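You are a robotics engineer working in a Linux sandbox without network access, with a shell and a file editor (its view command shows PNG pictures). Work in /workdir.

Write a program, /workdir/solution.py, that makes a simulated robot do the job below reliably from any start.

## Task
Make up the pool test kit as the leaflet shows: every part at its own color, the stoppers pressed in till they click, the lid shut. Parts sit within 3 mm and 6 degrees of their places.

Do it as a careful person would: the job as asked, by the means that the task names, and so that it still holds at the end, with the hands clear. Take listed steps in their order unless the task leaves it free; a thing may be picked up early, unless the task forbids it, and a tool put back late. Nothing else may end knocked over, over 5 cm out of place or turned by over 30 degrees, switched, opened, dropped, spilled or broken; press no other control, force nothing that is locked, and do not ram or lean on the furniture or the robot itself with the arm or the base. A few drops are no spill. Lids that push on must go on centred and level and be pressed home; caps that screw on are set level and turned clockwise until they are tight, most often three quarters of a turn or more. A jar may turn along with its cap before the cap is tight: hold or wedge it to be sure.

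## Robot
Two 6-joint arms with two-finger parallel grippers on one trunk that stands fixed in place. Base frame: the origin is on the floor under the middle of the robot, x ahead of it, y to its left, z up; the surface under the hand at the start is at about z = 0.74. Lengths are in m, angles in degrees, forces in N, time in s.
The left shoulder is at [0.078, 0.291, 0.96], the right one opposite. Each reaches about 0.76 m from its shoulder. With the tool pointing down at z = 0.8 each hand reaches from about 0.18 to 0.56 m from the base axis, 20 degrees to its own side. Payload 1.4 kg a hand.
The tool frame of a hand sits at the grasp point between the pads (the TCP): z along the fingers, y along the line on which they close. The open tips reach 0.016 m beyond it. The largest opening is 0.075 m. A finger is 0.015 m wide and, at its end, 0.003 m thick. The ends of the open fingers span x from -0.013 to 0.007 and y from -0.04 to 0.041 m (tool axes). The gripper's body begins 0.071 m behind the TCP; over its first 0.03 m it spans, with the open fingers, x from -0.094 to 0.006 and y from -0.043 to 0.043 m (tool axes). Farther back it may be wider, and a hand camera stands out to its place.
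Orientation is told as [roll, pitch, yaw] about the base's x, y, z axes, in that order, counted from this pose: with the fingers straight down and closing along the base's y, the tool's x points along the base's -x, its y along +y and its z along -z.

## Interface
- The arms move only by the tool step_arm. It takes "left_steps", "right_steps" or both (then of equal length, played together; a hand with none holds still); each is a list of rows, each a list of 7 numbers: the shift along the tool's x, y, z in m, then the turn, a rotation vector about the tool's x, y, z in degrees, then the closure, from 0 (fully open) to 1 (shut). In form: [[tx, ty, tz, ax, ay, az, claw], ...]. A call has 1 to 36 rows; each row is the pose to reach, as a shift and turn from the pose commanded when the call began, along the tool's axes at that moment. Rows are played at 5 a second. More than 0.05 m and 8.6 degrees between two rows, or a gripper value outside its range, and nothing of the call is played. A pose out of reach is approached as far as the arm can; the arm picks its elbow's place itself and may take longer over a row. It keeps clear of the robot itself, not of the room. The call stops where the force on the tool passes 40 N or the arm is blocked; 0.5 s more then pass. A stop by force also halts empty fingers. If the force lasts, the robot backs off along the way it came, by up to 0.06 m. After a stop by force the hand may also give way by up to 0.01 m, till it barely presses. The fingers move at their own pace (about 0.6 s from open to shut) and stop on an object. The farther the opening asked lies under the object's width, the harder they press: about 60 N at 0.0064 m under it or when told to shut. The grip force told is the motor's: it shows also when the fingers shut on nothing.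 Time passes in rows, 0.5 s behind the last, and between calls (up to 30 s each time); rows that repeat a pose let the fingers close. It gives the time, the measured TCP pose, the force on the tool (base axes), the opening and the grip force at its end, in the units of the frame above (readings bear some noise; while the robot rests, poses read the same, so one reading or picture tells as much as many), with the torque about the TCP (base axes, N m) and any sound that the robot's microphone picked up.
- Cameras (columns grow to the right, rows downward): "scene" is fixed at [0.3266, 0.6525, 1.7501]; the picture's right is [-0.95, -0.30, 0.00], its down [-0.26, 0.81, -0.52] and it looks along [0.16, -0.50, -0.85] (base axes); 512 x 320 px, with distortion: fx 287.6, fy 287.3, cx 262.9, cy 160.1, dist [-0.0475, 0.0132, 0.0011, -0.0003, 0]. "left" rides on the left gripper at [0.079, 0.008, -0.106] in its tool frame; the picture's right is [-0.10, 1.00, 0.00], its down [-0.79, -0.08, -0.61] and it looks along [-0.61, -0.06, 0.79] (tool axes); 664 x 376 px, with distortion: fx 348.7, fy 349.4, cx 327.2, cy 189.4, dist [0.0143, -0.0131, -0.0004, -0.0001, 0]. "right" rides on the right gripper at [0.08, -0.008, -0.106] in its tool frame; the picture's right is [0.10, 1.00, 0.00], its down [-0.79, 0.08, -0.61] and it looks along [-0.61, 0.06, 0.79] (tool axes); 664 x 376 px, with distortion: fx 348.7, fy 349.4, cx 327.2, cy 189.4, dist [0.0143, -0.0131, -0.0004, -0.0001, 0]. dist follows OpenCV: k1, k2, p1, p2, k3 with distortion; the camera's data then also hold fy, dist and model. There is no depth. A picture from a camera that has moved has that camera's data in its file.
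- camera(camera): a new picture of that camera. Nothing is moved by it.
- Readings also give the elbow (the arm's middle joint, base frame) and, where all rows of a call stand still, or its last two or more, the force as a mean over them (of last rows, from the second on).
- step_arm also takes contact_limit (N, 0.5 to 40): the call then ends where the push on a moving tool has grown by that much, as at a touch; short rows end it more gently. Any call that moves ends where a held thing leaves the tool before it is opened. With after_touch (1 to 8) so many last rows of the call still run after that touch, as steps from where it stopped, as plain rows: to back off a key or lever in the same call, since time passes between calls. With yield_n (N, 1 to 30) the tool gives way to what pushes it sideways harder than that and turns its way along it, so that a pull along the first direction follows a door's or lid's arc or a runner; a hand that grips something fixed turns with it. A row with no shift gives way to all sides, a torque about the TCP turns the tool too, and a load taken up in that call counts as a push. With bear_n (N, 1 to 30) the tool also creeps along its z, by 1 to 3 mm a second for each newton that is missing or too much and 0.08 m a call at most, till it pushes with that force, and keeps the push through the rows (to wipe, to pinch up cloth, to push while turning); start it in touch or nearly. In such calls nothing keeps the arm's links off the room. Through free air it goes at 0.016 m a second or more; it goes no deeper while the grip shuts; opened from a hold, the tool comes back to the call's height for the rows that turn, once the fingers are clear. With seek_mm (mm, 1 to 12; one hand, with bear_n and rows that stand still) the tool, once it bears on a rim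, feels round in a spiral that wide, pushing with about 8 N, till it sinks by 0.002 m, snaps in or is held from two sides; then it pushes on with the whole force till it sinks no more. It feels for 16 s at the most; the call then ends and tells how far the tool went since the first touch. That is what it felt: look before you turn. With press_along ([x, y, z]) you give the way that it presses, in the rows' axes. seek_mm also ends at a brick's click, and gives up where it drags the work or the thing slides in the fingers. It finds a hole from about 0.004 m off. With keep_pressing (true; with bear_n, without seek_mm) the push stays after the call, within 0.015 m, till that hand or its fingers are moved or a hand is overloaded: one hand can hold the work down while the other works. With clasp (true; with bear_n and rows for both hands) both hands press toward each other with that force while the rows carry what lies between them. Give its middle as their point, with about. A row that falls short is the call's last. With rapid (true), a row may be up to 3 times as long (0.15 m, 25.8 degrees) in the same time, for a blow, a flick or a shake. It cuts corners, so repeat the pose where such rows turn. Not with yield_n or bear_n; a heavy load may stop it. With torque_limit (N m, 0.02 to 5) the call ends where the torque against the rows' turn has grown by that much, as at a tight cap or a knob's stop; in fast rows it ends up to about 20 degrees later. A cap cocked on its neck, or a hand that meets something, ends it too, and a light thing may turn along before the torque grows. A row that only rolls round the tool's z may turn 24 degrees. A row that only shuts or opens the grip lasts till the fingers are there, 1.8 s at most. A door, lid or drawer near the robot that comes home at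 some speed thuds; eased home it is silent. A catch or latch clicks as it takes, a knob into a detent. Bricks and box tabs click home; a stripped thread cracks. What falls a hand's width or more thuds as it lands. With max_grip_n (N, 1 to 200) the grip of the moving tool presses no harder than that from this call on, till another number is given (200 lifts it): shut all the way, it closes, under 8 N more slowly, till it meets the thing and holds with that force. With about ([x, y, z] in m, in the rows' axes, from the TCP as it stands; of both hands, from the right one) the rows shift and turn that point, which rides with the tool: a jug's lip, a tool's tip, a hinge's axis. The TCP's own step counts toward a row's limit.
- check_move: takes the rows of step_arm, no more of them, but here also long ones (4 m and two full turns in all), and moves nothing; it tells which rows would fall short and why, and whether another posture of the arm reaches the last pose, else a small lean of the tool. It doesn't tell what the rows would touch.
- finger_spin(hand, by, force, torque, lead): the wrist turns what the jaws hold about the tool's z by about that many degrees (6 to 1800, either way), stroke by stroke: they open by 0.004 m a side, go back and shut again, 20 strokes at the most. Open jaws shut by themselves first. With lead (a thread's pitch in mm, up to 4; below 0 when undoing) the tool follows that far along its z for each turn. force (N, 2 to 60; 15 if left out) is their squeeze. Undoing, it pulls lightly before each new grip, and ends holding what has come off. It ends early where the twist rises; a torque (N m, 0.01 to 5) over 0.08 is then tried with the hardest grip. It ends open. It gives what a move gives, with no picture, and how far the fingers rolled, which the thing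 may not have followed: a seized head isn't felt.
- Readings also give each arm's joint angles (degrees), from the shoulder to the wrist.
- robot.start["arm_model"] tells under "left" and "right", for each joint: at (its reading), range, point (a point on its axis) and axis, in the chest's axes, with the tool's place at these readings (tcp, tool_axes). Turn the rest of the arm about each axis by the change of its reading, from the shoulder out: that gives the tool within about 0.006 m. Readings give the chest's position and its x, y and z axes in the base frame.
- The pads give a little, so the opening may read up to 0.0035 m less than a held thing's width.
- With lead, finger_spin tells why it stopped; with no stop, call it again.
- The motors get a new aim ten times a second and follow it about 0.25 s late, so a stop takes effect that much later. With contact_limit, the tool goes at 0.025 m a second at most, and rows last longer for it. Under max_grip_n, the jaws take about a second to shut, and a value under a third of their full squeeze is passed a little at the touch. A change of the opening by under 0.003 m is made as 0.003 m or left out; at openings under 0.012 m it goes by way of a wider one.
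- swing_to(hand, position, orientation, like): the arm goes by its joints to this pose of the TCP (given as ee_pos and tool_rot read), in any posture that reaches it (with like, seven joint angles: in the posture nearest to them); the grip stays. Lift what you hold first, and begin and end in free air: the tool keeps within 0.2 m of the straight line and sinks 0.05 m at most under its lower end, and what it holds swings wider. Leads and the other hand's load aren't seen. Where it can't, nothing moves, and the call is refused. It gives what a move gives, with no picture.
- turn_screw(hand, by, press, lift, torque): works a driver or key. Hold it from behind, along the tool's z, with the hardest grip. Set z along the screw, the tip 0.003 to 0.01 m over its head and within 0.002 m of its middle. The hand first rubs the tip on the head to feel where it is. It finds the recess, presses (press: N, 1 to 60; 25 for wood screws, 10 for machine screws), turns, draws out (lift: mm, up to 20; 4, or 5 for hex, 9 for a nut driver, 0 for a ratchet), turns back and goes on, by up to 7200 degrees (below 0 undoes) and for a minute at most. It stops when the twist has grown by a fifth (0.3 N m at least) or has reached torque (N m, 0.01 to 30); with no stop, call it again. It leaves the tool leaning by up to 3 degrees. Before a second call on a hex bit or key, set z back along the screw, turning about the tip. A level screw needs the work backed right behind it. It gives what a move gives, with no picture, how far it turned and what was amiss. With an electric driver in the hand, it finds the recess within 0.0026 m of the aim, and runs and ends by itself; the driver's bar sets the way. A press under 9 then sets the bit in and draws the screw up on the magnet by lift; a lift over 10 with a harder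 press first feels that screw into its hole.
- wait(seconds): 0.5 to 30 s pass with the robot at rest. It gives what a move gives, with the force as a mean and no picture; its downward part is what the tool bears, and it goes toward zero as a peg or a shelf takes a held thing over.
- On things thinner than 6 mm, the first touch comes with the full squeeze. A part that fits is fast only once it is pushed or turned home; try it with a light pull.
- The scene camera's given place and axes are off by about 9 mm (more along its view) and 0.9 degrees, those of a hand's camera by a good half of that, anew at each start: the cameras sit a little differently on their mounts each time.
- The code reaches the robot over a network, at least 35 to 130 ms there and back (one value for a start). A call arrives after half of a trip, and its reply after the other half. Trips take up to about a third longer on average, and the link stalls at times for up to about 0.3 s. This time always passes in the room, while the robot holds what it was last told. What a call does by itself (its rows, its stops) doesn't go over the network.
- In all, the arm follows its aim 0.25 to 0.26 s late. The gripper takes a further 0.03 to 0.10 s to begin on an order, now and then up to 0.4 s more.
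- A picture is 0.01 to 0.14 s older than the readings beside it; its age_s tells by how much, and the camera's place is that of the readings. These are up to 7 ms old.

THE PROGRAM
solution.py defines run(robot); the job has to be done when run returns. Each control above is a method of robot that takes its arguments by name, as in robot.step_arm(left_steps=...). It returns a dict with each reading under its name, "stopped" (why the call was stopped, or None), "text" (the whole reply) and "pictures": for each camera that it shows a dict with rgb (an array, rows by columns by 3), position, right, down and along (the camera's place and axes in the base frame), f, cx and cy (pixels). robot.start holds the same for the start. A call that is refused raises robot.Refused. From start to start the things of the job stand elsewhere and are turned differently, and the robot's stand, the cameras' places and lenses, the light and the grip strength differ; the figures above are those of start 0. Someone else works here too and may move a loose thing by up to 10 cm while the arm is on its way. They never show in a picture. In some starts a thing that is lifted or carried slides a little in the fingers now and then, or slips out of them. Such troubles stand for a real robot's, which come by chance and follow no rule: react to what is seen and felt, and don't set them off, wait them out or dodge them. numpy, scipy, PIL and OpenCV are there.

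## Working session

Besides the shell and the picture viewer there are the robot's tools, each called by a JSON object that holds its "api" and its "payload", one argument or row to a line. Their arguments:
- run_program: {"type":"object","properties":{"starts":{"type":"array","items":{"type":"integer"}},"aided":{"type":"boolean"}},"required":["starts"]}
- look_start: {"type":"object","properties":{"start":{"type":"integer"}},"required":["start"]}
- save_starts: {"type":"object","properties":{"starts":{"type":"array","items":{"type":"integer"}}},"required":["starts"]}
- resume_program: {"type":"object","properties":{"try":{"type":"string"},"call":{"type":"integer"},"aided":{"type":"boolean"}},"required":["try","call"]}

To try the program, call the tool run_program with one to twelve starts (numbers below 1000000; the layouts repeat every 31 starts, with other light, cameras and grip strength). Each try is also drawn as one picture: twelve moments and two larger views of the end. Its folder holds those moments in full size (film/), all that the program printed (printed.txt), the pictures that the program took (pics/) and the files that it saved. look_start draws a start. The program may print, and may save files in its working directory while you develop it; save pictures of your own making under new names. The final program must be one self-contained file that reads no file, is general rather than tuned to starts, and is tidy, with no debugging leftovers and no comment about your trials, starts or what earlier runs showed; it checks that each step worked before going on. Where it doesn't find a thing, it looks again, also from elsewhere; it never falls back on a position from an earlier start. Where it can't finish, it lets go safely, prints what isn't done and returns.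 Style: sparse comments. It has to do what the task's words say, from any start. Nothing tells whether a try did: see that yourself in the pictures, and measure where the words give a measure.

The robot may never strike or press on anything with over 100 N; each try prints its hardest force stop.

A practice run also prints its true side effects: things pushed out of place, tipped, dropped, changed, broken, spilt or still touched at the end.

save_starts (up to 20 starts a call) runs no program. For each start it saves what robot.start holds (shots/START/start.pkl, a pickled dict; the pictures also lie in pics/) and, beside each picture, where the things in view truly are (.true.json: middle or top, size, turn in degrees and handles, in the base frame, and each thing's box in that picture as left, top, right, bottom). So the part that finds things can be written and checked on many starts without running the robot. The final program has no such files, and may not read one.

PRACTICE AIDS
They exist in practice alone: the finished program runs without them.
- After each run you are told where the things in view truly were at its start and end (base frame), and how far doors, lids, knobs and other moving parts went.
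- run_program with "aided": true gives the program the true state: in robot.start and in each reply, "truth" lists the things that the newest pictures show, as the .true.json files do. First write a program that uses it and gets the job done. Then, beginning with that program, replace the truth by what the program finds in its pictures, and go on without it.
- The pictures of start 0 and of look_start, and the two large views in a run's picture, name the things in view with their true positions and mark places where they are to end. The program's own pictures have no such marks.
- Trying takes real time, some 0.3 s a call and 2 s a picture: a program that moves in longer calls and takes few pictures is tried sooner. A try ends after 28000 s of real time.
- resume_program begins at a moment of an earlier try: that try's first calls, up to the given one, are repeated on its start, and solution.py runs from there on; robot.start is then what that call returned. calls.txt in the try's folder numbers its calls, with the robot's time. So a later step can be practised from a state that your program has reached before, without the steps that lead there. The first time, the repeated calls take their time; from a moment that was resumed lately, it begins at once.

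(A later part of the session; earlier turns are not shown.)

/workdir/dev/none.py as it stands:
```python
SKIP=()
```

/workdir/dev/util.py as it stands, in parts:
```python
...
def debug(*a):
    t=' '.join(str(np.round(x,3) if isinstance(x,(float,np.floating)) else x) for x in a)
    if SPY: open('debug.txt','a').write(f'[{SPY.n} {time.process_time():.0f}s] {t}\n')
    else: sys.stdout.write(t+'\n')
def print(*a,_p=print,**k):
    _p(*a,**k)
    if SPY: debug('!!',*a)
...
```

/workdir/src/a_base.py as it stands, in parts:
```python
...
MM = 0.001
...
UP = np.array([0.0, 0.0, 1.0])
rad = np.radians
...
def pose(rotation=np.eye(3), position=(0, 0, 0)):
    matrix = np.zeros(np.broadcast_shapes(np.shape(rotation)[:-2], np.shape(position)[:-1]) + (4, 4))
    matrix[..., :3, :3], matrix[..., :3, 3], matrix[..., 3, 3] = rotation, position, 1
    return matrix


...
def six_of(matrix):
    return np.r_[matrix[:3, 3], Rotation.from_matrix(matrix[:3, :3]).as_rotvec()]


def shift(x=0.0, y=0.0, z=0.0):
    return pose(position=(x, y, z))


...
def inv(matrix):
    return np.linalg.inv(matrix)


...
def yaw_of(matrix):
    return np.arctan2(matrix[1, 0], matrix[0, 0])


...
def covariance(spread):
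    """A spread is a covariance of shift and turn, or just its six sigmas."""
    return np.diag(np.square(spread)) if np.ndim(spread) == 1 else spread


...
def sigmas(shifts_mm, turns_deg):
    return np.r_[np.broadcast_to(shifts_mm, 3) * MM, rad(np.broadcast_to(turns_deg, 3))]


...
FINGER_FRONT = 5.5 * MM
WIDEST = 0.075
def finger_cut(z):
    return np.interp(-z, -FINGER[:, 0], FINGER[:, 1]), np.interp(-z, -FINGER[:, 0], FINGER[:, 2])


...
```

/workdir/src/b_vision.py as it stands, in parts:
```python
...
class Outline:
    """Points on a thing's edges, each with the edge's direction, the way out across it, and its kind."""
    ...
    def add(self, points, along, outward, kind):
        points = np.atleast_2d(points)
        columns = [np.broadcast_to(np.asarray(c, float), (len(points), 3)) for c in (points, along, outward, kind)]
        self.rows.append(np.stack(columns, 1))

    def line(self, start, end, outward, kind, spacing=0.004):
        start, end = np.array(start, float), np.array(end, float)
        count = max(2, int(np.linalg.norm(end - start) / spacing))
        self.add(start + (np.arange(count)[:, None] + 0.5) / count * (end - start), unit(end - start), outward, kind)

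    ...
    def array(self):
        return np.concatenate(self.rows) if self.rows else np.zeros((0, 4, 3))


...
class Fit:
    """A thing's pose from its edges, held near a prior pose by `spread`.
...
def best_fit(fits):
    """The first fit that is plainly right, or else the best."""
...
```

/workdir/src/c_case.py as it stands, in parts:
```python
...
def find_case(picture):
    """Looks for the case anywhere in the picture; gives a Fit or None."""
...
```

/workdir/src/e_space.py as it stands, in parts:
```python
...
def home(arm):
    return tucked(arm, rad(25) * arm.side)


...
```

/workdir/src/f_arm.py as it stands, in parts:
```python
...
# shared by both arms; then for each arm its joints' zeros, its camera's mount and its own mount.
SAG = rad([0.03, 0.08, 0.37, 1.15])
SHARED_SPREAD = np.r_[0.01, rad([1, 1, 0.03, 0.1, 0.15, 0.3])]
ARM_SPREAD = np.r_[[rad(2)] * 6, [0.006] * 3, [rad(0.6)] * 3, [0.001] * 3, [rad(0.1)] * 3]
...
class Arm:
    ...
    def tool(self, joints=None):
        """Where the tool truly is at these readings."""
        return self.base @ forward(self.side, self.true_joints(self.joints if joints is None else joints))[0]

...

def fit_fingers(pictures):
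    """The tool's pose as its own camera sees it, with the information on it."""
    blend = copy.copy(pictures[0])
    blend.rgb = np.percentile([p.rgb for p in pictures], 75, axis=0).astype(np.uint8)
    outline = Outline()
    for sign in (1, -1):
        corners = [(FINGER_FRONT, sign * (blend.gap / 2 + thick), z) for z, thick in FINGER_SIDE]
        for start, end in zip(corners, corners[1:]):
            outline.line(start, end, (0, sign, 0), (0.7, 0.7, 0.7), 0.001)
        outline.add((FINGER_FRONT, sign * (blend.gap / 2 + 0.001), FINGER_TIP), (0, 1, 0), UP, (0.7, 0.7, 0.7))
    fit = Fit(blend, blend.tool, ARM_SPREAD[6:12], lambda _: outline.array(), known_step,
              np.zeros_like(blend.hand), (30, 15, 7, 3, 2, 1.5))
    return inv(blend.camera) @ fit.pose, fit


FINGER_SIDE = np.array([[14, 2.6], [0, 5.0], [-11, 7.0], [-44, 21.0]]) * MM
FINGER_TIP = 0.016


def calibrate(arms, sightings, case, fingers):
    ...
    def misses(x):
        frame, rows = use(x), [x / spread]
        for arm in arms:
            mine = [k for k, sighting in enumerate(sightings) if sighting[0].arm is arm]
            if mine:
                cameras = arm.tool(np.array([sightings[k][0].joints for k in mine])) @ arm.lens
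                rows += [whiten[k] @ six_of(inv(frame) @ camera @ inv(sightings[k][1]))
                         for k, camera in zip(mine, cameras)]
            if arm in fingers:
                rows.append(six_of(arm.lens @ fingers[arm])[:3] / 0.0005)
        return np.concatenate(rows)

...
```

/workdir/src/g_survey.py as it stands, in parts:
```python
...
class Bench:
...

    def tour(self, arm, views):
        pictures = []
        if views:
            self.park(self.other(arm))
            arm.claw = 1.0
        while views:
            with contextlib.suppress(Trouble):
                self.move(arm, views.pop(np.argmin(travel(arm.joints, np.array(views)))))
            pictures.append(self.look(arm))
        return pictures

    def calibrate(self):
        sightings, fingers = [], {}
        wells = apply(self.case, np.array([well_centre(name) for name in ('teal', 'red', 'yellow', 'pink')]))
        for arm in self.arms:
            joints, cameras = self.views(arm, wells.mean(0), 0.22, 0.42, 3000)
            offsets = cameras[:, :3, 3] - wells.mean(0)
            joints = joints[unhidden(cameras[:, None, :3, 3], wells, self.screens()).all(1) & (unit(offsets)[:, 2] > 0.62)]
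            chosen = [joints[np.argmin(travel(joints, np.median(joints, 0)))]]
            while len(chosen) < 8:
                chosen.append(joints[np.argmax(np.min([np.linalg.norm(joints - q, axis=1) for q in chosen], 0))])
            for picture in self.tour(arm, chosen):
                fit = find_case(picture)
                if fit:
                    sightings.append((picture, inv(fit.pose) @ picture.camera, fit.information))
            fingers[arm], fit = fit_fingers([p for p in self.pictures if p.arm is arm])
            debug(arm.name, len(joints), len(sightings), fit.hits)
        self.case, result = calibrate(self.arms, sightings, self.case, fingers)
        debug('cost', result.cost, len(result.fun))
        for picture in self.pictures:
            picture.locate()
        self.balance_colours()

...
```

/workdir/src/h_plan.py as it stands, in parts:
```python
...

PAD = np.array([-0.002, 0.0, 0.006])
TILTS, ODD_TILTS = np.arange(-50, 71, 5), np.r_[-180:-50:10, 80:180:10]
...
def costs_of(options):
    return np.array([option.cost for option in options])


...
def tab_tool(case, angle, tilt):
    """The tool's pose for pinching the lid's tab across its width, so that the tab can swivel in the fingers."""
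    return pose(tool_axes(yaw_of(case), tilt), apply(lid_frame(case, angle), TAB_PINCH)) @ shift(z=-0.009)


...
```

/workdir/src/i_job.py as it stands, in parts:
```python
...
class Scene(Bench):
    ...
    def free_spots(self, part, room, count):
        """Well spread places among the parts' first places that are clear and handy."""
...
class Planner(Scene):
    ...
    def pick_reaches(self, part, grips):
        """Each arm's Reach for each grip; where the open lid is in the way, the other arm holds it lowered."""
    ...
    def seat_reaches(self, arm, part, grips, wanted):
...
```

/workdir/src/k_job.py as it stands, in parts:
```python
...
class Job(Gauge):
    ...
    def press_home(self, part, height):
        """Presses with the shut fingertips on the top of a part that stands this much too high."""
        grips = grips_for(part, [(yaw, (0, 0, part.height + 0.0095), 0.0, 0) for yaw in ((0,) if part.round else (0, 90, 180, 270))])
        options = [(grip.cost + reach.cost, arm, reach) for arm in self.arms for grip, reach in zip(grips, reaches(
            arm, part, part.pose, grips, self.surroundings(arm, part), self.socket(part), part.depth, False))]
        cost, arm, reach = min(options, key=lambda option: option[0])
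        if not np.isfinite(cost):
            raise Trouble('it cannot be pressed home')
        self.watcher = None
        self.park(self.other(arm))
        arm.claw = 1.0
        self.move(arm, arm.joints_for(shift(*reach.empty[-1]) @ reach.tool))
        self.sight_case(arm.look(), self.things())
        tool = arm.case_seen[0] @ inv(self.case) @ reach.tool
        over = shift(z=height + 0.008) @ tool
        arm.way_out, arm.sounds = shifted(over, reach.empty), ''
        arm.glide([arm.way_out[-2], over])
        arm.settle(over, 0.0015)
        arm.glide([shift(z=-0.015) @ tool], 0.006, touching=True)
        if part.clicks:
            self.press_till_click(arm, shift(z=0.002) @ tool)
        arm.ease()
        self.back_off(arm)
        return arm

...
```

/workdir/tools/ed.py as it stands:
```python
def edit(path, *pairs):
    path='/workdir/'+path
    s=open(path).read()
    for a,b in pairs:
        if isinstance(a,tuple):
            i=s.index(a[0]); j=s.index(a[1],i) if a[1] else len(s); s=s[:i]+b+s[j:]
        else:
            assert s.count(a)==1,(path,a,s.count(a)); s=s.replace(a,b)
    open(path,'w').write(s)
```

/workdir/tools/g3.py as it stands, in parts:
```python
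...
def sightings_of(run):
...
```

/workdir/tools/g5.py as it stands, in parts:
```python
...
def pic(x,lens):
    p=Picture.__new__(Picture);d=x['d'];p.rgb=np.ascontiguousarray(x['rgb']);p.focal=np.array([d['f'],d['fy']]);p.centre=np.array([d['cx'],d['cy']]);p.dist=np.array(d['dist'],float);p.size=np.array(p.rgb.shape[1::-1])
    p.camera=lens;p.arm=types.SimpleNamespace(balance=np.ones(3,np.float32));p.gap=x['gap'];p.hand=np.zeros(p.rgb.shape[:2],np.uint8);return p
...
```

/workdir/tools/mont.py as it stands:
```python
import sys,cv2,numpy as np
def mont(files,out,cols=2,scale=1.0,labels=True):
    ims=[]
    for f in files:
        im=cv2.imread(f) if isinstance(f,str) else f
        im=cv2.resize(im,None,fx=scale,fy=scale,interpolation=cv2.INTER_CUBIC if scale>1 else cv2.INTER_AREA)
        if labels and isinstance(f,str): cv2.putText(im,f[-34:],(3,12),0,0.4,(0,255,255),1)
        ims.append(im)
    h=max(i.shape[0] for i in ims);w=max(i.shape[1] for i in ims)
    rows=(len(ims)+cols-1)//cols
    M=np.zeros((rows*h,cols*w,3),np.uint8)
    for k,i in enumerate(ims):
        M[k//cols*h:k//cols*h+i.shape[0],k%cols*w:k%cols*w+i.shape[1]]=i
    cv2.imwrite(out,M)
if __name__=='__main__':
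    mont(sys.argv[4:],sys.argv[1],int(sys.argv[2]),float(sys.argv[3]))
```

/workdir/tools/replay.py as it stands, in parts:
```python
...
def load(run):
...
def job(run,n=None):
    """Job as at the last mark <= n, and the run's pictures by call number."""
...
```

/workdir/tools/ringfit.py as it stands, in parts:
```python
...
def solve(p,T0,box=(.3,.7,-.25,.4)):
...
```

```bash
cd /workdir; cp -r src snap/src_051 2>/dev/null; sed -n 218,261p src/a_base.py; cat tools/p1.py; cat src/e_space.py
```

```text
    return torques


# ---------------------------------------------------------------- the hand's shape

# Cuts through a finger, in mm: height along the tool's z, far edge in x, thickness.
FINGER = np.array([[15.5, -6, 2.5], [0, -19, 5], [-11, -27, 7], [-30, -40, 15], [-48, -56, 23],
                   [-55, -94, 24], [-62, -94, 24]]) * MM
FINGER_FRONT = 5.5 * MM
WIDEST = 0.075


def finger_cut(z):
    return np.interp(-z, -FINGER[:, 0], FINGER[:, 1]), np.interp(-z, -FINGER[:, 0], FINGER[:, 2])


def hand_pieces(gap):
    """The fingers and their rails as convex point sets in the tool frame."""
    pieces = []
    for sign in (1, -1):
        cuts = [[(x, sign * (gap / 2 + y), z) for x in (far, FINGER_FRONT) for y in (0, thick)]
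                for z, far, thick in FINGER]
        pieces += [np.array(a + b) for a, b in zip(cuts[:-2], cuts[1:])]
    half = max(0.05, gap / 2 + 0.025)
    return pieces + [np.array(list(itertools.product((-0.094, 0.007), (-half, half), (-0.061, -0.085))))]


@functools.lru_cache(64)
def hand_spheres(gap):
    """The whole hand as rows of x, y, z and radius in the tool frame."""
    spheres = []
    for z in np.array([15, 9, 2, -6, -14, -23, -33, -44, -55]) * MM:
        far, thick = finger_cut(z)
        radius = thick / 2
        count = int((FINGER_FRONT - far) / max(1.4 * radius, 0.005)) + 1
        for x in np.linspace(far + radius, FINGER_FRONT - radius, count):
            spheres += [(x, sign * (gap / 2 + radius), z, radius) for sign in (1, -1)]
    half = max(0.046, gap / 2 + 0.025) - 0.012
    spheres += [(x, y, -0.073, 0.013) for x in np.linspace(-0.083, -0.005, 5) for y in np.linspace(-half, half, 6)]
    spheres += [(-HAND_OFFSET, 0, z, 0.031) for z in (-0.1, -0.125, -0.15)]
    spheres += [(x, 0, -0.113, 0.007) for x in np.linspace(0, 0.065, 6)]
    return np.array(spheres + [(-0.084, 0, -0.095, 0.018), (0.086, 0, -0.114, 0.02)])


from replay import *
S.debug=lambda*a:None
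LY=pickle.load(open('../v/layouts.pkl','rb'))
st=pickle.load(open('../shots/0/start.pkl','rb'))
def setup(s):
    case,T=LY[s];j=Job(types.SimpleNamespace(start=st));j.case=case
    for a in j.arms: a.joints=home(a)
    j.note(j.rack,T['red slide'])
    for n,p in j.parts.items():
        if n in T and p not in j.rack.members: j.note(p,T[n])
    for p in j.parts.values():
        if p.pose is None: p.pose=case;p.skip=True
    j.mark_work_area();return j
def simulate(j,p):
    o='';tot=0
    for hop in range(5):
        G=j.grips[p];opt=j.pick_reaches(p,G)
        try: k,put,seat=j.first_hop(p,G,costs_of(opt))
        except Trouble: return o+f'NONE({costs_of(opt).min():.1f})',99
        g=G[k%len(G)];c=opt[k].cost+g.cost+put.cost;tot+=c+4*(hop>0)
        o+=f"[{'lr'[k//len(G)]} {opt[k].cost:.1f}+{g.cost:.1f}+{put.cost:.1f} t{np.degrees(np.arctan2(g.tool[2,0]*-1,-g.tool[2,2])):.0f} w{g.width*1e3:.0f}{' LID'*opt[k].lid_lowered}{' SKEW'*bool(opt[k].opening>.07)}{f' drop{put.drop*1e3:.0f}'*(put.drop>.007)}]"
        j.rack.members.pop(p,None)
        if seat: return o,tot
        p.pose=put.tool@inv(g.tool)
    return o,99
if __name__=='__main__':
  for s in map(int,sys.argv[1:] or LY):
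    j=setup(s);t=time.time();o=f'{s}: '
    for n,p in j.parts.items():
        if not hasattr(p,'skip'):
            d,tot=simulate(j,p)
            if tot>5: o+=f'{n} {d}; '
        j.rack.members.pop(p,None);p.placed=True;j.note(p,j.seat_of(p))
    o+='lid '+str([110-5*(len(j.way_for_lid(a,LID_ANGLES)[0])-1) for a in j.arms])
    print(o,round(time.time()-t),'s',flush=True)
# ---------------------------------------------------------------- keeping clear of things

THINGS_TOP = 0.105


def table_solid(height=0.0):
    return solid(shift(z=TABLE), (0.1, -2, -0.2), (2, 2, height))


CROSSBAR = solid(np.eye(4), (-0.3, -0.43, 0.8), (0.162, 0.43, 0.852))
KEEP_OUT = [solid(np.eye(4), (-0.3, -0.437, 0.794), (0.169, 0.437, 0.856))] + [
    solid(shift(*shoulder(side)), (-0.037, -0.057, -0.11), (0.077, 0.057, 0.005), True) for side in (1, -1)]
LINK_RADII = np.array([0.045, 0.035, 0.035, 0.035, 0.046, 0.04, 0.035, 0.035])


def link_points(arm, joints):
    """Points along the forearm and the wrist."""
    places = apply(arm.base, forward(arm.side, arm.true_joints(joints))[1])
    shares = np.array([[0, 1, 0, 0, 0], [0, 0.6, 0.4, 0, 0], [0, 0.4, 0.6, 0, 0], [0, 0.2, 0.8, 0, 0], [0, 0, 1, 0, 0],
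                       [0, 0, 0.5, 0.5, 0], [0, 0, 0, 1, 0], [0, 0, 0, 0, 1]])
    return shares @ places


def arm_solids(arm, joints):
    hand = apply(arm.tool(joints), np.array([[0, 0, -0.01], [-0.06, 0, -0.07], [0.07, 0, -0.11]]))
    return [solid(shift(*point), [-0.052] * 3, [0.052] * 3, True) for point in [*link_points(arm, joints), *hand]]


def gap_to(arm, joints, spheres, solids):
    """The least gap that the arm and the spheres on its tool leave, for each row of joint readings."""
    points = np.concatenate([apply(arm.tool(joints), spheres[:, :3]), link_points(arm, joints)], -2)
    return clearance(points, np.r_[spheres[:, 3], LINK_RADII], solids)


def gap_to_body(arm, joints, hand):
    """The robot keeps off its own body by its readings."""
    tools, places = forward(arm.side, joints)
    points = np.concatenate([apply(tools, hand[:, :3]), places[..., 2:, :]], -2)
    return clearance(points, np.r_[hand[:, 3], 0.05, 0.04, 0.04], KEEP_OUT)


def room_for(arm, joints, opening, solids):
    hand = hand_spheres(round(opening, 3))
    return np.minimum(gap_to(arm, joints, hand, solids), gap_to_body(arm, joints, hand))


def travel(start, end):
    return np.linalg.norm((end - start) * [1, 1, 0.8, 0.5, 0.5, 0.3], axis=-1)


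def strain(joints):
    """A cost for postures in which the arm is hard to steer."""
    margin = np.degrees(joint_margin(joints))
    stretch = np.nan_to_num(-np.degrees(joints[..., 2]))
    return np.where(margin > 2, np.maximum(0, 8 - margin) / 4 + (np.maximum(0, stretch - 30) / 15) ** 2, np.inf)


def tucked(arm, heading, radius=0.22, height=1.02, tilt=rad(10)):
    place = shoulder(arm.side) + [radius * np.cos(heading), radius * np.sin(heading), height - 0.96]
    return arm.joints_for(pose(tool_axes(heading, tilt), place))


def home(arm):
    return tucked(arm, rad(25) * arm.side)


def route(arm, goal, groups, random):
    """Waypoints that take the arm to `goal` with room to spare from each group of solids."""
    def rooms(path):
        return np.array([gap_to_body(arm, path, arm.hand())] + [gap_to(arm, path, arm.spheres(), solids) for solids in groups])

    def stopovers(joints):
        tool = arm.tool(joints)
        inward = -np.array([np.cos(joints[0]), np.sin(joints[0]), 0])
        moved = [shift(*(back * inward + rise * UP)) @ tool
                 for back in (0, 0.05, 0.13) for rise in (0, 0.04, 0.1, 0.17) if back or rise]
        others = [*arm.joints_for(np.array(moved)), tucked(arm, joints[0]), tucked(arm, joints[0], 0.26, 1.1)]
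        return [joints] + [q for q in others if joint_margin(q) > 0]

    legs = {}

    def is_free(start, end):
        key = start.tobytes() + end.tobytes()
        if key not in legs:
            path = np.linspace(start, end, 3 + int(travel(start, end) / 0.05))
            needed = np.minimum(ends[:, :1] + 0.04 * travel(arm.joints, path), ends[:, 1:] + 0.04 * travel(path, goal))
            legs[key] = np.all(rooms(path) > np.minimum(needed - 0.002, 0.018))
        return legs[key]

    def detour():
        """Grows random branches from both ends till they meet."""
        trees = [[(end, q) for q in stopovers(end) if is_free(end, q)] or [(end,)] for end in (arm.joints, goal)]
        for k in range(1500):
            mine, others = trees[k % 2], trees[1 - k % 2]
            branch = mine[random.integers(len(mine))]
            tip = branch[-1] + random.normal(0, random.choice([0.06, 0.15, 0.3]), 6)
            if strain(tip) < np.inf and is_free(branch[-1], tip):
                mine.append((*branch, tip))
                other = min(others, key=lambda other: travel(other[-1], tip))
                if is_free(tip, other[-1]):
                    return (*mine[-1], *other[::-1])[::1 - 2 * (k % 2)]
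        raise Trouble('no free way for the arm')

    ends = rooms(np.array([arm.joints, goal]))
    ways = [(arm.joints, a, b, goal) for a in stopovers(arm.joints) for b in stopovers(goal)]
    for way in sorted(ways, key=lambda way: sum(map(travel, way, way[1:]))):
        if is_free(*way[:2]) and is_free(*way[2:]) and is_free(*way[1:3]):
            return [end for start, end in zip(way, way[1:]) if end is not start]
    way, waypoints = detour(), []
    while len(way) > 1:
        way = way[max(k for k in range(1, len(way)) if k == 1 or is_free(way[0], way[k])):]
        waypoints.append(way[0])
    return waypoints
```

```bash
cd /workdir; cat > tools/e.py <<'EOF'
from ed import edit
edit('src/a_base.py',
("FINGER = np.array([[15.5, -6, 2.5], [0, -19, 5], [-11, -27, 7], [-30, -40, 15], [-48, -56, 23],","FINGER = np.array([[16, -5, 2.8], [0, -18, 5.5], [-11.3, -26, 7.5], [-30, -40, 15.2], [-48, -56, 22.7],"),
("FINGER_FRONT = 5.5 * MM","FINGER_FRONT, FINGER_TIP = 0.007, 0.016"))
edit('src/f_arm.py',
(("def fit_fingers(pictures):","def calibrate("),'''def fit_fingers(pictures):
    """The tool's pose as its own camera sees the wide open fingers, with the information on it."""
    blend = copy.copy(pictures[0])
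    blend.rgb = np.percentile([p.rgb for p in pictures], 75, axis=0).astype(np.uint8)
    gap, outline, brighter = np.median([p.gap for p in pictures]), Outline(), (0.7, 0.7, 0.7)
    for sign in (1, -1):
        corners = [(FINGER_FRONT + (FINGER_TIP - z) / 100, sign * (gap / 2 + finger_cut(z)[1]), z) for z in (0.015, -0.0113, -0.04)]
        for start, end in zip(corners, corners[1:]):
            outline.line(start, end, (0, sign, 0), brighter, 0.001)
        outline.add([(FINGER_FRONT, sign * (gap / 2 + y), FINGER_TIP) for y in (0.001, 0.0013, 0.0016)], (0, 1, 0), UP, brighter)
    fit = best_fit(Fit(blend, blend.tool @ shift(x, y), ARM_SPREAD[6:12], lambda _: outline.array(), known_step,
                       np.zeros_like(blend.hand), (30, 15, 7, 3, 2, 1.5), 0.2)
                   for x, y in itertools.product((0, 0.005, -0.005), repeat=2))
    debug(' fingers', fit.hits, fit.tried, fit.swell)
    return inv(blend.camera) @ fit.pose, inv(fit.information) + covariance(sigmas(0.3, 0.15))


'''),
("""            if arm in fingers:
                rows.append(six_of(arm.lens @ fingers[arm])[:3] / 0.0005)
""","""            tool, doubt = fingers[arm]
            rows.append(np.linalg.solve(np.linalg.cholesky(doubt), six_of(arm.lens @ tool)))
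"""),
("""The tool's pose as its own camera sees the wide open fingers, with the information on it.""","""The tool's pose as its own camera sees the wide open fingers, and its covariance."""))
edit('src/g_survey.py',
("    def tour(self, arm, views):","    def tour(self, arm, views, claw=1.0):"),
("            arm.claw = 1.0\n","            arm.claw = claw\n"),
("""            for picture in self.tour(arm, chosen):
                fit = find_case(picture)
""","""            pictures = self.tour(arm, chosen[:1]) + self.tour(arm, chosen[1:], 0.0)
            fingers[arm] = fit_fingers([picture for picture in pictures if picture.gap > WIDEST - 0.001])
            for picture in pictures:
                fit = find_case(picture)
"""),
("""            fingers[arm], fit = fit_fingers([p for p in self.pictures if p.arm is arm])
            debug(arm.name, len(joints), len(sightings), fit.hits)
""","""            debug(arm.name, len(joints), len(sightings))
"""),
("while len(chosen) < 8:","while len(chosen) < 9:"))
edit('src/h_plan.py',("PAD = np.array([-0.002, 0.0, 0.006])","PAD = np.array([-0.0015, 0.0, 0.008])"),
("@ shift(z=-0.009)","@ shift(z=-0.01)"))
edit('src/k_job.py',("part.height + 0.0095)","part.height + FINGER_TIP - PAD[2])"))
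EOF
cd tools; python3 e.py; cd ..; ./build.sh dev/none.py; cd tools; cat > g8.py <<'EOF'
from g5 import *
S.debug=lambda*a:LAST.append(a)
LAST=[]
s0,lenses=pickle.load(open('/workdir/v/lenses.pkl','rb'));E={'75':[],'50':[]}
for D,l in zip(data,lenses):
    for x in D['blends']:
        if x['gap']>.07 or x['gap']>.047 and x['n']>=4:
            p=pic(x,D['given']);p.arm.lens=D['given']
            t,c=fit_fingers([p]);e=six_of(l@t)*1e3;E['75' if x['gap']>.07 else '50'].append(e)
            if np.linalg.norm(e[:3])>1.5: print(D['run'],D['arm'],x['gap'],x['n'],LAST[-1],e,np.sqrt(np.diag(c))*1e3)
print(np.sqrt(np.diag(c))*1e3)
for k,v in E.items(): print(k,len(v),np.median(v,0),1.48*np.median(abs(v-np.median(v,0)),0))
EOF
python3 g8.py | cut -c1-220
```

```text
034_start11 left 0.075 1 (' fingers', 100, np.int64(120), np.float64(-0.00039454497592203105)) [ -0.43  -0.56   1.53  -3.73   1.46 -14.65] [ 0.39  0.56  0.99  9.72  5.5  18.5 ]
034_start11 right 0.05205 4 (' fingers', 61, np.int64(120), np.float64(-0.022925340899009657)) [-11.27   6.92  11.4    3.3   -6.7  -14.94] [ 0.99  0.72  3.19 35.52 25.24 65.04]
035_start11 left 0.075 1 (' fingers', 100, np.int64(120), np.float64(-0.00039454497592203105)) [ -0.48  -0.58   1.64  -3.24   1.66 -13.99] [ 0.39  0.56  0.99  9.72  5.5  18.5 ]
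050_start4 left 0.075 1 (' fingers', 110, np.int64(120), np.float64(0.006542157296024626)) [-0.41  0.18  1.8   1.97  8.33  5.71] [ 0.4   0.61  1.02 10.07  5.4  19.33]
[0.37 0.37 0.65 5.61 3.95 8.09]
75 45 [ 0.   -0.03  0.16  0.28  0.85 -1.  ] [0.18 0.11 0.32 2.05 1.42 5.09]
50 65 [ 0.05 -0.01 -0.03 -0.48  1.21 -1.35] [0.16 0.06 0.25 2.15 1.36 4.59]
```

```bash
cd /workdir; cat > tools/e.py <<'EOF'
from ed import edit
edit('src/f_arm.py',
("""    blend = copy.copy(pictures[0])
""","""    gap = max(picture.gap for picture in pictures)
    pictures = [picture for picture in pictures if picture.gap > gap - 0.0005]
    blend = copy.copy(pictures[0])
"""),
("    gap, outline, brighter = np.median([p.gap for p in pictures]), Outline(), (0.7, 0.7, 0.7)","    gap, outline, brighter = np.mean([p.gap for p in pictures]), Outline(), (0.7, 0.7, 0.7)"))
edit('src/g_survey.py',("fit_fingers([picture for picture in pictures if picture.gap > WIDEST - 0.001])","fit_fingers(pictures)"))
EOF
cd tools; python3 e.py; cd ..; ./build.sh dev/none.py; cd tools; cat > g9.py <<'EOF'
from g5 import *
import g3
S.debug=lambda*a:None
s0,lenses=pickle.load(open('/workdir/v/lenses.pkl','rb'));R=[]
runs=[D['run'] for D in data][::2]
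for run in runs[-12:]:
    g3.fit_fingers=lambda ps:(None,None)
    b,sights,_,allp,L=g3.sightings_of(run)
    ls=[l for D,l in zip(data,lenses) if D['run']==run];o=[]
    for sx in(.4,5):
        f={a:(inv(l),covariance(sigmas((sx,.4,.65),.35))) for a,l in zip(b.arms,ls)}
        case,res=calibrate(b.arms,sights,b.case,f);o.append(res.cost)
    r=[six_of(a.lens@inv(l))*1e3 for a,l in zip(b.arms,ls)];R+=r
    print(run,np.round(o,1),r[0][:3],r[1][:3],res.x[3:10]/SHARED_SPREAD)
print(np.mean(R,0),np.std(R,0))
EOF
python3 g9.py | cut -c1-220
```

```text
035_start1 [29.3 23.8] [-1.59  0.1  -0.07] [-1.2   0.07  0.21] [-0.01  0.02 -0.84  0.78  0.    0.32 -1.04]
035_start11 [20.6 16.2] [-1.25 -0.1   0.15] [-1.31  0.03 -0.  ] [-0.1   0.1  -0.71  0.38 -0.19  0.31 -0.98]
035_start2 [21.5 17.4] [-1.28 -0.07  0.11] [-1.16  0.05 -0.07] [ 0.2   0.07 -0.81  0.46 -0.22 -0.02 -0.49]
035_start7 [26. 20.] [-1.59  0.11 -0.13] [-1.27  0.06  0.35] [-0.1   0.01 -0.52  0.79 -0.25 -0.04 -0.61]
050_start10 [24.1 19.8] [-1.26 -0.06 -0.18] [-1.2   0.06  0.13] [-0.15 -0.07 -0.83  1.03 -0.05 -0.05 -0.6 ]
050_start4 [21.4 17.1] [-1.11  0.04 -0.03] [-1.51  0.12  0.1 ] [-0.1  -0.09 -1.24  0.61 -0.18  0.31 -0.53]
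050_start5 [23.9 18.6] [-1.13  0.04  0.23] [-1.67  0.19 -0.01] [ 0.12 -0.03 -0.56  0.47  0.09  0.16 -1.11]
051_start15 [31.6 23.4] [-1.84  0.03 -0.04] [-1.67  0.16  0.74] [-0.2  -0.32 -1.1   0.39 -0.08  0.22 -0.27]
051_start16 [30.8 22.6] [-1.71  0.1   0.4 ] [-1.8   0.01 -0.08] [-0.16  0.05 -0.54  0.78 -0.05  0.61 -0.74]
051_start17 [31.7 27.2] [-1.16  0.1   0.16] [-1.33  0.09  0.07] [-0.09  0.12 -0.61  0.66 -0.39  0.29 -0.78]
051_start18 [19.  14.4] [-1.32 -0.07 -0.18] [-1.23  0.05  0.21] [-0.01  0.   -0.94  0.73 -0.16  0.25 -0.04]
051_start19 [22.3 18.7] [-1.15  0.05  0.35] [-1.43  0.08  0.15] [ 0.15 -0.32 -0.53  0.76 -0.2   0.08 -1.59]
[-1.38  0.05  0.11 -0.25  0.23  0.27] [0.23 0.07 0.21 0.86 0.86 1.54]
```

```bash
cd /workdir; cat > tools/e.py <<'EOF'
from ed import edit
edit('src/a_base.py',
("[[16, -5, 2.8], [0, -18, 5.5], [-11.3, -26, 7.5]","[[16, -6, 2.8], [0, -19, 5.5], [-11.3, -27, 7.5]"),
("FINGER_FRONT, FINGER_TIP = 0.007, 0.016","FINGER_FRONT, FINGER_TIP = 0.0056, 0.016"))
edit('src/h_plan.py',("PAD = np.array([-0.0015, 0.0, 0.008])","PAD = np.array([-0.002, 0.0, 0.008])"))
edit('src/f_arm.py',("SAG = rad([0.03, 0.08, 0.37, 1.15])","SAG = rad([0.05, 0.07, 0.41, 0.95])"))
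EOF
cd tools; python3 e.py; cd ..; ./build.sh dev/none.py; cd tools; cat > b1.py <<'EOF'
from replay import *
j,pics,L=job('051_start19',471)
p=j.parts['block'];G=j.grips[p];print(p.pose[:3,3],np.degrees(yaw_of(p.pose)),j.case[:3,3],np.degrees(yaw_of(j.case)))
for a in j.arms:a.joints=home(a)
opt=costs_of(j.pick_reaches(p,G)).reshape(2,-1)
def show(c):
    for a,cc in zip('lr',c):
        k=np.argsort(cc+costs_of(G))[:6];print(a,np.isfinite(cc).sum(),[(int(np.sign(G[i].tool[1,1])),round(np.degrees(np.arccos(-G[i].tool[2,2]))),(G[i].tool[:3,3]*1e3).round()[[0,2]].tolist(),round(cc[i],1)) for i in k if np.isfinite(cc[i])])
show(opt)
show(np.array([costs_of(j.seat_reaches(a,p,G,np.ones(len(G),bool))) for a in j.arms]))
print([s[:2,3] for s in j.free_spots(p,.091,7)])
print({n:q.pose[:2,3] for n,q in j.parts.items() if not q.placed})
print(j.work_area[:,0])
EOF
python3 b1.py | cut -c1-400
```

```text
[ 0.36 -0.35  0.74] -11.352133794091332 [0.48 0.09 0.74] 1.5853215335866448
l 1 [(1, 60, [-8.0, 70.0], np.float64(14.4))]
r 120 [(1, 15, [-4.0, 57.0], np.float64(0.0)), (1, 20, [-5.0, 57.0], np.float64(0.0)), (1, 25, [-5.0, 56.0], np.float64(0.0)), (1, 30, [-6.0, 56.0], np.float64(0.0)), (1, 35, [-6.0, 55.0], np.float64(0.0)), (1, 10, [-3.0, 58.0], np.float64(0.0))]
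l 212 [(1, 15, [-4.0, 57.0], np.float64(0.6)), (1, 20, [-5.0, 57.0], np.float64(0.6)), (1, 25, [-5.0, 56.0], np.float64(0.6)), (1, 30, [-6.0, 56.0], np.float64(0.6)), (1, 35, [-6.0, 55.0], np.float64(0.6)), (1, 10, [-3.0, 58.0], np.float64(0.5))]
r 89 [(-1, 30, [6.0, 56.0], np.float64(0.5)), (-1, 35, [6.0, 55.0], np.float64(0.5)), (-1, 25, [5.0, 56.0], np.float64(0.8)), (-1, 40, [7.0, 55.0], np.float64(0.5)), (-1, 45, [7.0, 54.0], np.float64(0.5)), (-1, 20, [5.0, 57.0], np.float64(1.4))]
[array([0.48, 0.34]), array([0.46, 0.34]), array([0.5 , 0.34])]
{'block': array([ 0.36, -0.35]), 'yellow slide': array([ 0.54, -0.11]), 'red slide': array([ 0.52, -0.16]), 'yellow stopper': array([ 0.39, -0.15]), 'red stopper': array([ 0.35, -0.1 ])}
[[ 0.77 -0.14]
 [ 0.62  0.35]
 [ 0.53  0.41]
 [ 0.41  0.4 ]
 [ 0.37  0.25]
 [ 0.35  0.12]
 [ 0.33 -0.24]
 [ 0.36 -0.35]]
```

View /workdir/runs/051_start19/film.png

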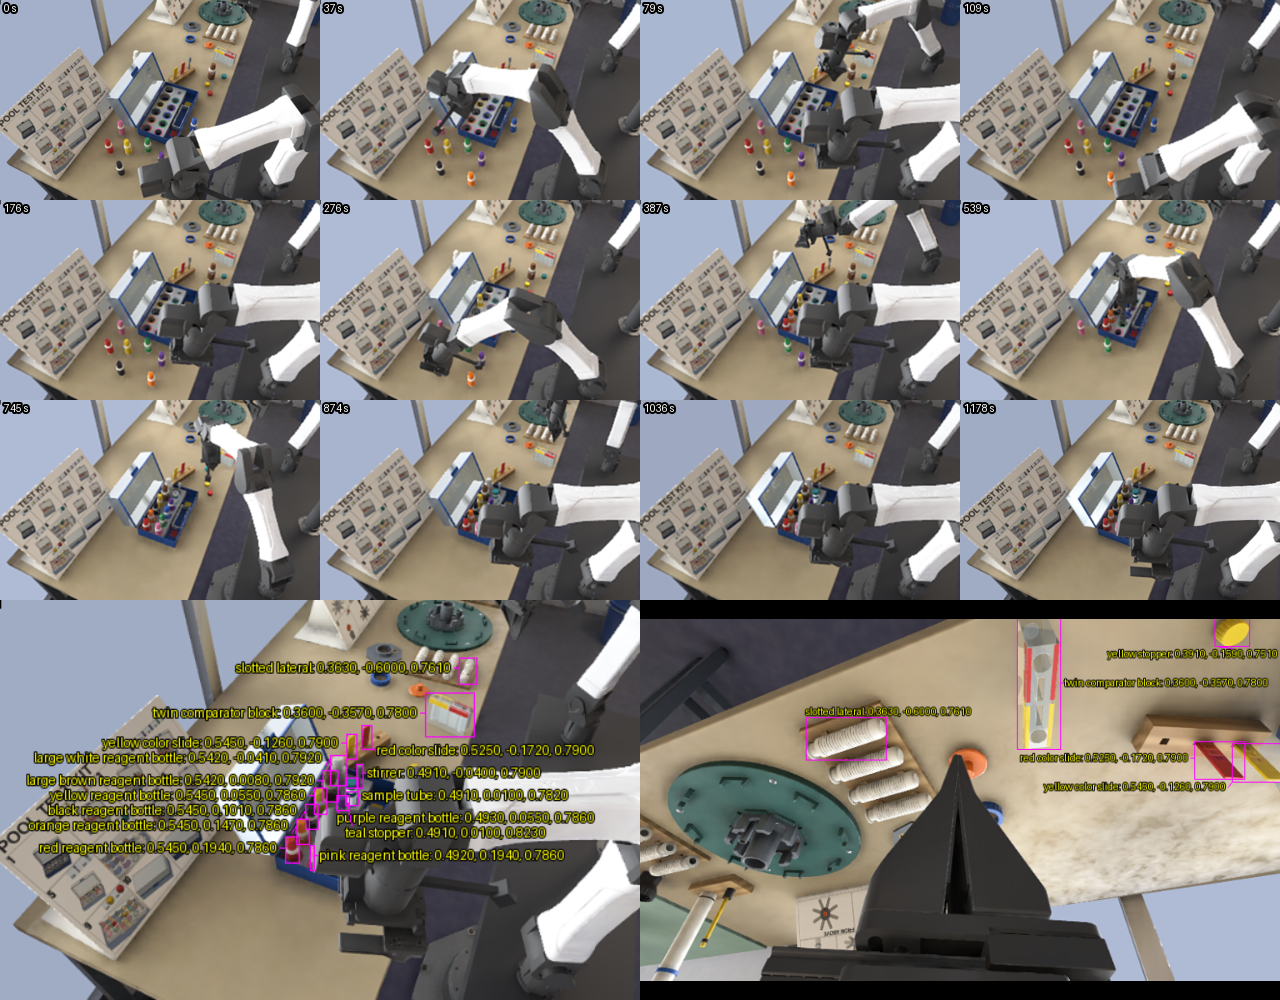

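```bash
cd /workdir/tools; python3 - <<'EOF'
from replay import *
import glob
for f in sorted(glob.glob('/workdir/runs/0[35]*/log.pkl')):
    L=pickle.load(open(f,'rb'));mx=-99
    if len(L['log'])<50: continue
    for n,k,kw,r in L['moves']:
        for h in('left','right'):
            if h+'_steps' in kw:
                mx=max(mx,90-r[h+'_joint angles'][3])
                ex=[(k,v) for k,v in r.items() if 'reach' in k]
                if ex or r['stopped']: print(f[14:25],n,r[h+'_joint angles'],str(ex)[:170],r['stopped'])
    print(f[14:25],round(mx),end='; ')
EOF
sed -n 130,218p ../src/a_base.py
```

```text
031_start13 646 [100.2, -15.0, 0.0, 116.6, 81.7, 134.6, 104.2] [('left hand out of reach, approached as far as the arm can', "row 21 (row 21: the arm would meet the robot's body; short by 0.026 m and 0.0 degrees)")] None
031_start13 647 [100.2, -15.0, 0.0, 116.6, 81.7, 134.6, 104.2] [('left hand out of reach, approached as far as the arm can', "row 1 (row 1: the arm would meet the robot's body; short by 0.019 m and 2.0 degrees)")] None
031_start13 648 [100.2, -15.0, 0.0, 116.6, 81.7, 134.6, 104.2] [('left hand out of reach, approached as far as the arm can', "row 1 (row 1: the arm would meet the robot's body; short by 0.018 m and 1.0 degrees)")] None
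031_start13 40; 031_start3/ 584 [98.7, -5.6, 0.0, 123.7, 55.1, 137.7, 96.8] [('left hand out of reach, approached as far as the arm can', "row 21 (row 21: the arm would meet the robot's body; short by 0.021 m and 0.0 degrees)")] None
031_start3/ 44; 031_start9/ 43; 034_start0/ 47; 034_start11 469 [-0.1, 6.9, 0.0, 121.7, 52.7, 103.8, 97.5] [] stopped in row 5 (right hand): the held thing left the tool; the commanded pose is now the measured one
034_start11 44; 034_start12 43; 034_start14 51; 034_start7/ 43; 034_start9/ 489 [94.5, 13.7, 0.0, 102.3, 53.9, 127.1, 52.0] [('left hand out of reach, approached as far as the arm can', "row 31 (row 31: the arm would meet the robot's body; short by 0.013 m and 6.0 degrees)")] None
034_start9/ 490 [94.5, 13.6, 0.0, 102.3, 53.9, 127.1, 52.0] [('left hand out of reach, approached as far as the arm can', "row 1 (row 1: the arm would meet the robot's body; short by 0.006 m and 4.0 degrees)")] None
034_start9/ 491 [94.5, 13.6, 0.0, 102.4, 53.8, 127.1, 52.0] [('left hand out of reach, approached as far as the arm can', "row 1 (row 1: the arm would meet the robot's body; short by 0.003 m and 3.0 degrees)")] None
034_start9/ 46; 035_start1/ 54; 035_start11 50; 035_start2/ 55; 035_start7/ 479 [-27.8, 26.3, 0.0, 94.8, 42.5, 80.6, -41.0] [] stopped in row 5 (right hand): the held thing left the tool; the commanded pose is now the measured one
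035_start7/ 43; 050_start10 56; 050_start4/ 48; 050_start5/ 47; 051_start15 44; 051_start16 45; 051_start17 57; 051_start18 42; 051_start19 493 [76.9, 44.6, 0.0, 82.9, -8.4, 113.5, 13.7] [('left hand out of reach, approached as far as the arm can', "row 1 (row 1: the arm would meet the robot's body; short by 0.007 m and 0.0 degrees)")] None
051_start19 515 [76.9, 45.1, 0.0, 81.8, -8.0, 113.6, 13.8] [('left hand out of reach, approached as far as the arm can', "row 1 (row 1: the arm would meet the robot's body; short by 0.008 m and 0.0 degrees)")] None
051_start19 537 [76.9, 45.2, 0.0, 81.8, -8.0, 113.9, 13.8] [('left hand out of reach, approached as far as the arm can', "row 1 (row 1: the arm would meet the robot's body; short by 0.006 m and 0.0 degrees)")] None
051_start19 559 [76.6, 45.4, 0.0, 81.3, -8.0, 113.1, 13.6] [('left hand out of reach, approached as far as the arm can', "row 1 (row 1: the arm would meet the robot's body; short by 0.006 m and 0.0 degrees)")] None
051_start19 51; 

def unhidden(eyes, points, solids):
    """Which points no solid hides from the eyes."""
    shown = np.ones(np.broadcast_shapes(eyes.shape, points.shape)[:-1], bool)
    for frame, half, rounding in solids:
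        start = (eyes - frame[:3, 3]) @ frame[:3, :3]
        way = (points - eyes) @ frame[:3, :3] + 1e-9
        bound = np.sign(way) * (half - [0.1 * rounding, 0.1 * rounding, 0])
        enter, leave = ((-bound - start) / way).max(-1), ((bound - start) / way).min(-1)
        shown &= (enter > leave) | (leave < 0) | (enter > 0.99)
    return shown


# ---------------------------------------------------------------- arm kinematics

UPPER_ARM, FOREARM, FOREARM_RISE, WRIST, HAND, HAND_OFFSET = 0.264, 0.245, 0.06, 0.074, 0.1663, 0.044
JOINT_LOW = rad([-140, -88, -88, -88, -88, -118])
JOINT_HIGH = rad([140, 118, 85, 88, 88, 118])


def shoulder(side):
    return np.array([0.06, 0.3 * side, 0.96])


def forward(side, joints):
    """Tool poses, and the places of the shoulder, the elbow, the two wrist joints and the wrist's motor."""
    q = np.asarray(joints)[..., None]
    s, c = np.sin(q[..., 0, :]), np.cos(q[..., 0, :])
    out, across = np.concatenate([c, s, 0 * c], -1), np.concatenate([-s, c, 0 * c], -1)
    a2 = q[..., 1, :]
    a3 = a2 + q[..., 2, :]
    a4 = a3 + q[..., 3, :]

    def ahead(angle):
        return np.cos(angle) * out - np.sin(angle) * UP

    def above(angle):
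        return np.sin(angle) * out + np.cos(angle) * UP

    root = shoulder(side) + 0.02 * out
    elbow = root + UPPER_ARM * above(a2)
    bend = elbow + FOREARM * ahead(a3) + FOREARM_RISE * above(a3)
    wrist = bend + WRIST * ahead(a4)
    s5, c5, s6, c6 = np.sin(q[..., 4, :]), np.cos(q[..., 4, :]), np.sin(q[..., 5, :]), np.cos(q[..., 5, :])
    z = c5 * ahead(a4) + s5 * across
    level = c5 * across - s5 * ahead(a4)
    x, y = s6 * level - c6 * above(a4), c6 * level + s6 * above(a4)
    tool = np.zeros(q.shape[:-2] + (4, 4))
    tool[..., :3, :] = np.stack([x, y, z, wrist + HAND * z + HAND_OFFSET * x], -1)
    tool[..., 3, 3] = 1
    return tool, np.stack([root, elbow, bend, wrist, wrist + 0.066 * above(a4)], -2)


def inverse(side, tool):
    """Joint angles for tool poses; NaN where there are none."""
    x, y, z = tool[..., :3, 0], tool[..., :3, 1], tool[..., :3, 2]
    w = tool[..., :3, 3] - HAND * z - HAND_OFFSET * x - shoulder(side)
    q1 = np.arctan2(w[..., 1], w[..., 0])
    s, c = np.sin(q1), np.cos(q1)
    pitch = np.arctan2(-z[..., 2], z[..., 0] * c + z[..., 1] * s)
    q5 = np.arcsin(np.clip(z[..., 1] * c - z[..., 0] * s, -1, 1))
    r = np.hypot(w[..., 0], w[..., 1]) - 0.02 - WRIST * np.cos(pitch)
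    v = w[..., 2] + WRIST * np.sin(pitch)
    span = np.hypot(r, v)
    cosine = (UPPER_ARM ** 2 + span ** 2 - FOREARM ** 2 - FOREARM_RISE ** 2) / (2 * UPPER_ARM * span)
    q2 = np.arctan2(r, v) - np.arccos(np.where(abs(cosine) < 0.995, cosine, np.nan))
    a3 = np.arctan2(UPPER_ARM * np.cos(q2) - v, r - UPPER_ARM * np.sin(q2)) + np.arctan2(FOREARM_RISE, FOREARM)
    above = np.stack([np.sin(pitch) * c, np.sin(pitch) * s, np.cos(pitch)], -1)
    q6 = np.arctan2((y * above).sum(-1), -(x * above).sum(-1))
    return np.stack([q1, q2, a3 - q2, pitch - a3, q5, q6], -1)


def joint_margin(joints):
    return np.nan_to_num(np.minimum(joints - JOINT_LOW, JOINT_HIGH - joints), nan=-1.0).min(-1)


def gravity_torques(side, joints):
    tool, places = forward(side, joints)
    root, elbow, bend, wrist, _ = np.moveaxis(places, -2, 0)
    centres = [(1.47, (root + elbow) / 2), (0.98, (elbow + bend) / 2), (0.47, wrist),
               (1.0, wrist + 0.06 * tool[..., :3, 2])]
    across = np.cross(UP, unit(root - shoulder(side)))
    axes = [across, across, across, np.cross(unit(wrist - bend), across)]
    torques = np.zeros(np.shape(joints))
    for k, (axis, place) in enumerate(zip(axes, (root, elbow, bend, wrist))):
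        moment = sum(mass * (centre - place) for mass, centre in centres[k:])
        torques[..., k + 1] = (np.cross(moment, -9.81 * UP) * axis).sum(-1)
    return torques
```

```bash
cd /workdir; sed -n 1,128p src/a_base.py; grep -n "free_spots\|work_area" src/*.py dev/util.py dev/x16.py tools/p[1-5].py
```

```text
"""Makes up the pool test kit in the leaflet's order and shuts its lid.

Both arms first calibrate themselves on the case's colour rings. Each part is then found
with the hand cameras, measured in the fingers, felt into its place and checked there.
Lengths are in metres unless marked mm; the world frame is level, with the table at TABLE.
"""
import contextlib
import copy
import functools
import itertools

import cv2
import numpy as np
from scipy.optimize import least_squares
from scipy.spatial.transform import Rotation

MM = 0.001
TABLE = 0.74
UP = np.array([0.0, 0.0, 1.0])
rad = np.radians


class Trouble(Exception):
    """A step did not work out and may be tried again."""


class Stuck(Exception):
    """The job cannot go on."""


# ---------------------------------------------------------------- poses

def pose(rotation=np.eye(3), position=(0, 0, 0)):
    matrix = np.zeros(np.broadcast_shapes(np.shape(rotation)[:-2], np.shape(position)[:-1]) + (4, 4))
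    matrix[..., :3, :3], matrix[..., :3, 3], matrix[..., 3, 3] = rotation, position, 1
    return matrix


def turn(vector):
    return cv2.Rodrigues(np.array(vector, float))[0]


def step(six):
    return pose(turn(six[3:]), six[:3])


def six_of(matrix):
    return np.r_[matrix[:3, 3], Rotation.from_matrix(matrix[:3, :3]).as_rotvec()]


def shift(x=0.0, y=0.0, z=0.0):
    return pose(position=(x, y, z))


def standing(x, y, yaw=0.0, z=TABLE):
    return pose(turn([0, 0, yaw]), (x, y, z))


def inv(matrix):
    return np.linalg.inv(matrix)


def apply(matrix, points):
    return points @ np.swapaxes(matrix[..., :3, :3], -1, -2) + (
        matrix[:3, 3] if matrix.ndim == 2 else matrix[..., None, :3, 3])


def unit(vectors):
    return vectors / (np.linalg.norm(vectors, axis=-1, keepdims=True) + 1e-12)


def yaw_of(matrix):
    return np.arctan2(matrix[1, 0], matrix[0, 0])


def lean_of(matrix):
    return np.arccos(np.clip(matrix[2, 2], -1, 1))


def covariance(spread):
    """A spread is a covariance of shift and turn, or just its six sigmas."""
    return np.diag(np.square(spread)) if np.ndim(spread) == 1 else spread


def spread_at(spread, frame):
    """The covariance, in the axes of `frame`, of a thing that rides with the origin, which has this spread."""
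    moves = np.array([six_of(inv(frame) @ step(d) @ frame) for d in np.eye(6) * 1e-5]) * 1e5
    return moves.T @ covariance(spread) @ moves


def sigmas(shifts_mm, turns_deg):
    return np.r_[np.broadcast_to(shifts_mm, 3) * MM, rad(np.broadcast_to(turns_deg, 3))]


def tool_axes(yaw, tilt, roll=0.0):
    """Fingers pointing down, then tilted forward, with the camera behind them."""
    angles = np.stack(np.broadcast_arrays(yaw, np.negative(tilt), roll), -1)
    return Rotation.from_euler('ZYX', angles).as_matrix() * [-1, 1, -1]


# ---------------------------------------------------------------- solids

FAR = 0.03


def solid(frame, low, high, rounded=False):
    """A box between two corners in `frame`, or the upright cylinder within it."""
    low, high = np.array(low, float), np.array(high, float)
    half = (high - low) / 2
    return frame @ shift(*(low + high) / 2), half, min(half[:2]) if rounded else 0.0


def clearance(points, radii, solids):
    """The least gap (FAR at most) between each set of spheres and the solids."""
    flat = points.reshape(-1, 3).astype(np.float32)
    radii = np.broadcast_to(radii, points.shape[:-1]).ravel()
    gaps = np.full(len(flat), FAR)
    columns, reach = np.ascontiguousarray(flat.T), FAR + radii.max(initial=0)
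    for frame, half, rounding in solids:
        extent = abs(frame[:3, :3]) @ half + reach
        near = np.flatnonzero(abs(columns[2] - frame[2, 3]) < extent[2])
        for axis in (1, 0):
            near = near[abs(columns[axis, near] - frame[axis, 3]) < extent[axis]]
        if len(near):
            x, y, z = (abs((flat[near] - frame[:3, 3]) @ frame[:3, :3]) - half + [rounding, rounding, 0]).T
            side = np.hypot(np.maximum(x, 0), np.maximum(y, 0)) + np.minimum(np.maximum(x, y), 0) - rounding
            distance = np.hypot(np.maximum(side, 0), np.maximum(z, 0)) + np.minimum(np.maximum(side, z), 0)
            gaps[near] = np.minimum(gaps[near], distance - radii[near])
src/i_job.py:115:    def free_spots(self, part, room, count):
src/i_job.py:118:        inside = [cv2.pointPolygonTest(self.work_area, (float(x), float(y)), True) > room - 0.035 for x, y, _ in cells]
src/i_job.py:128:    def mark_work_area(self):
src/i_job.py:131:        self.work_area = cv2.convexHull(np.float32(np.r_[corners, places][:, :2]))
src/i_job.py:211:                for spot in self.free_spots(part, max(part.half[0] + 0.035, lying * (part.height / 2 + 0.02)), 4 if lying else 7):
src/k_job.py:327:        spots = [spot for room in (part.height / 2 + 0.035, 0.05, 0.03) for spot in self.free_spots(part, room, 5)]
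src/l_run.py:8:        job.mark_work_area()
dev/x16.py:10:    arm=j.carrier;spots=j.free_spots(part,.07,6)+[standing(*part.pose[:2,3])]*(3*part.stands)
tools/p1.py:13:    j.mark_work_area();return j
```

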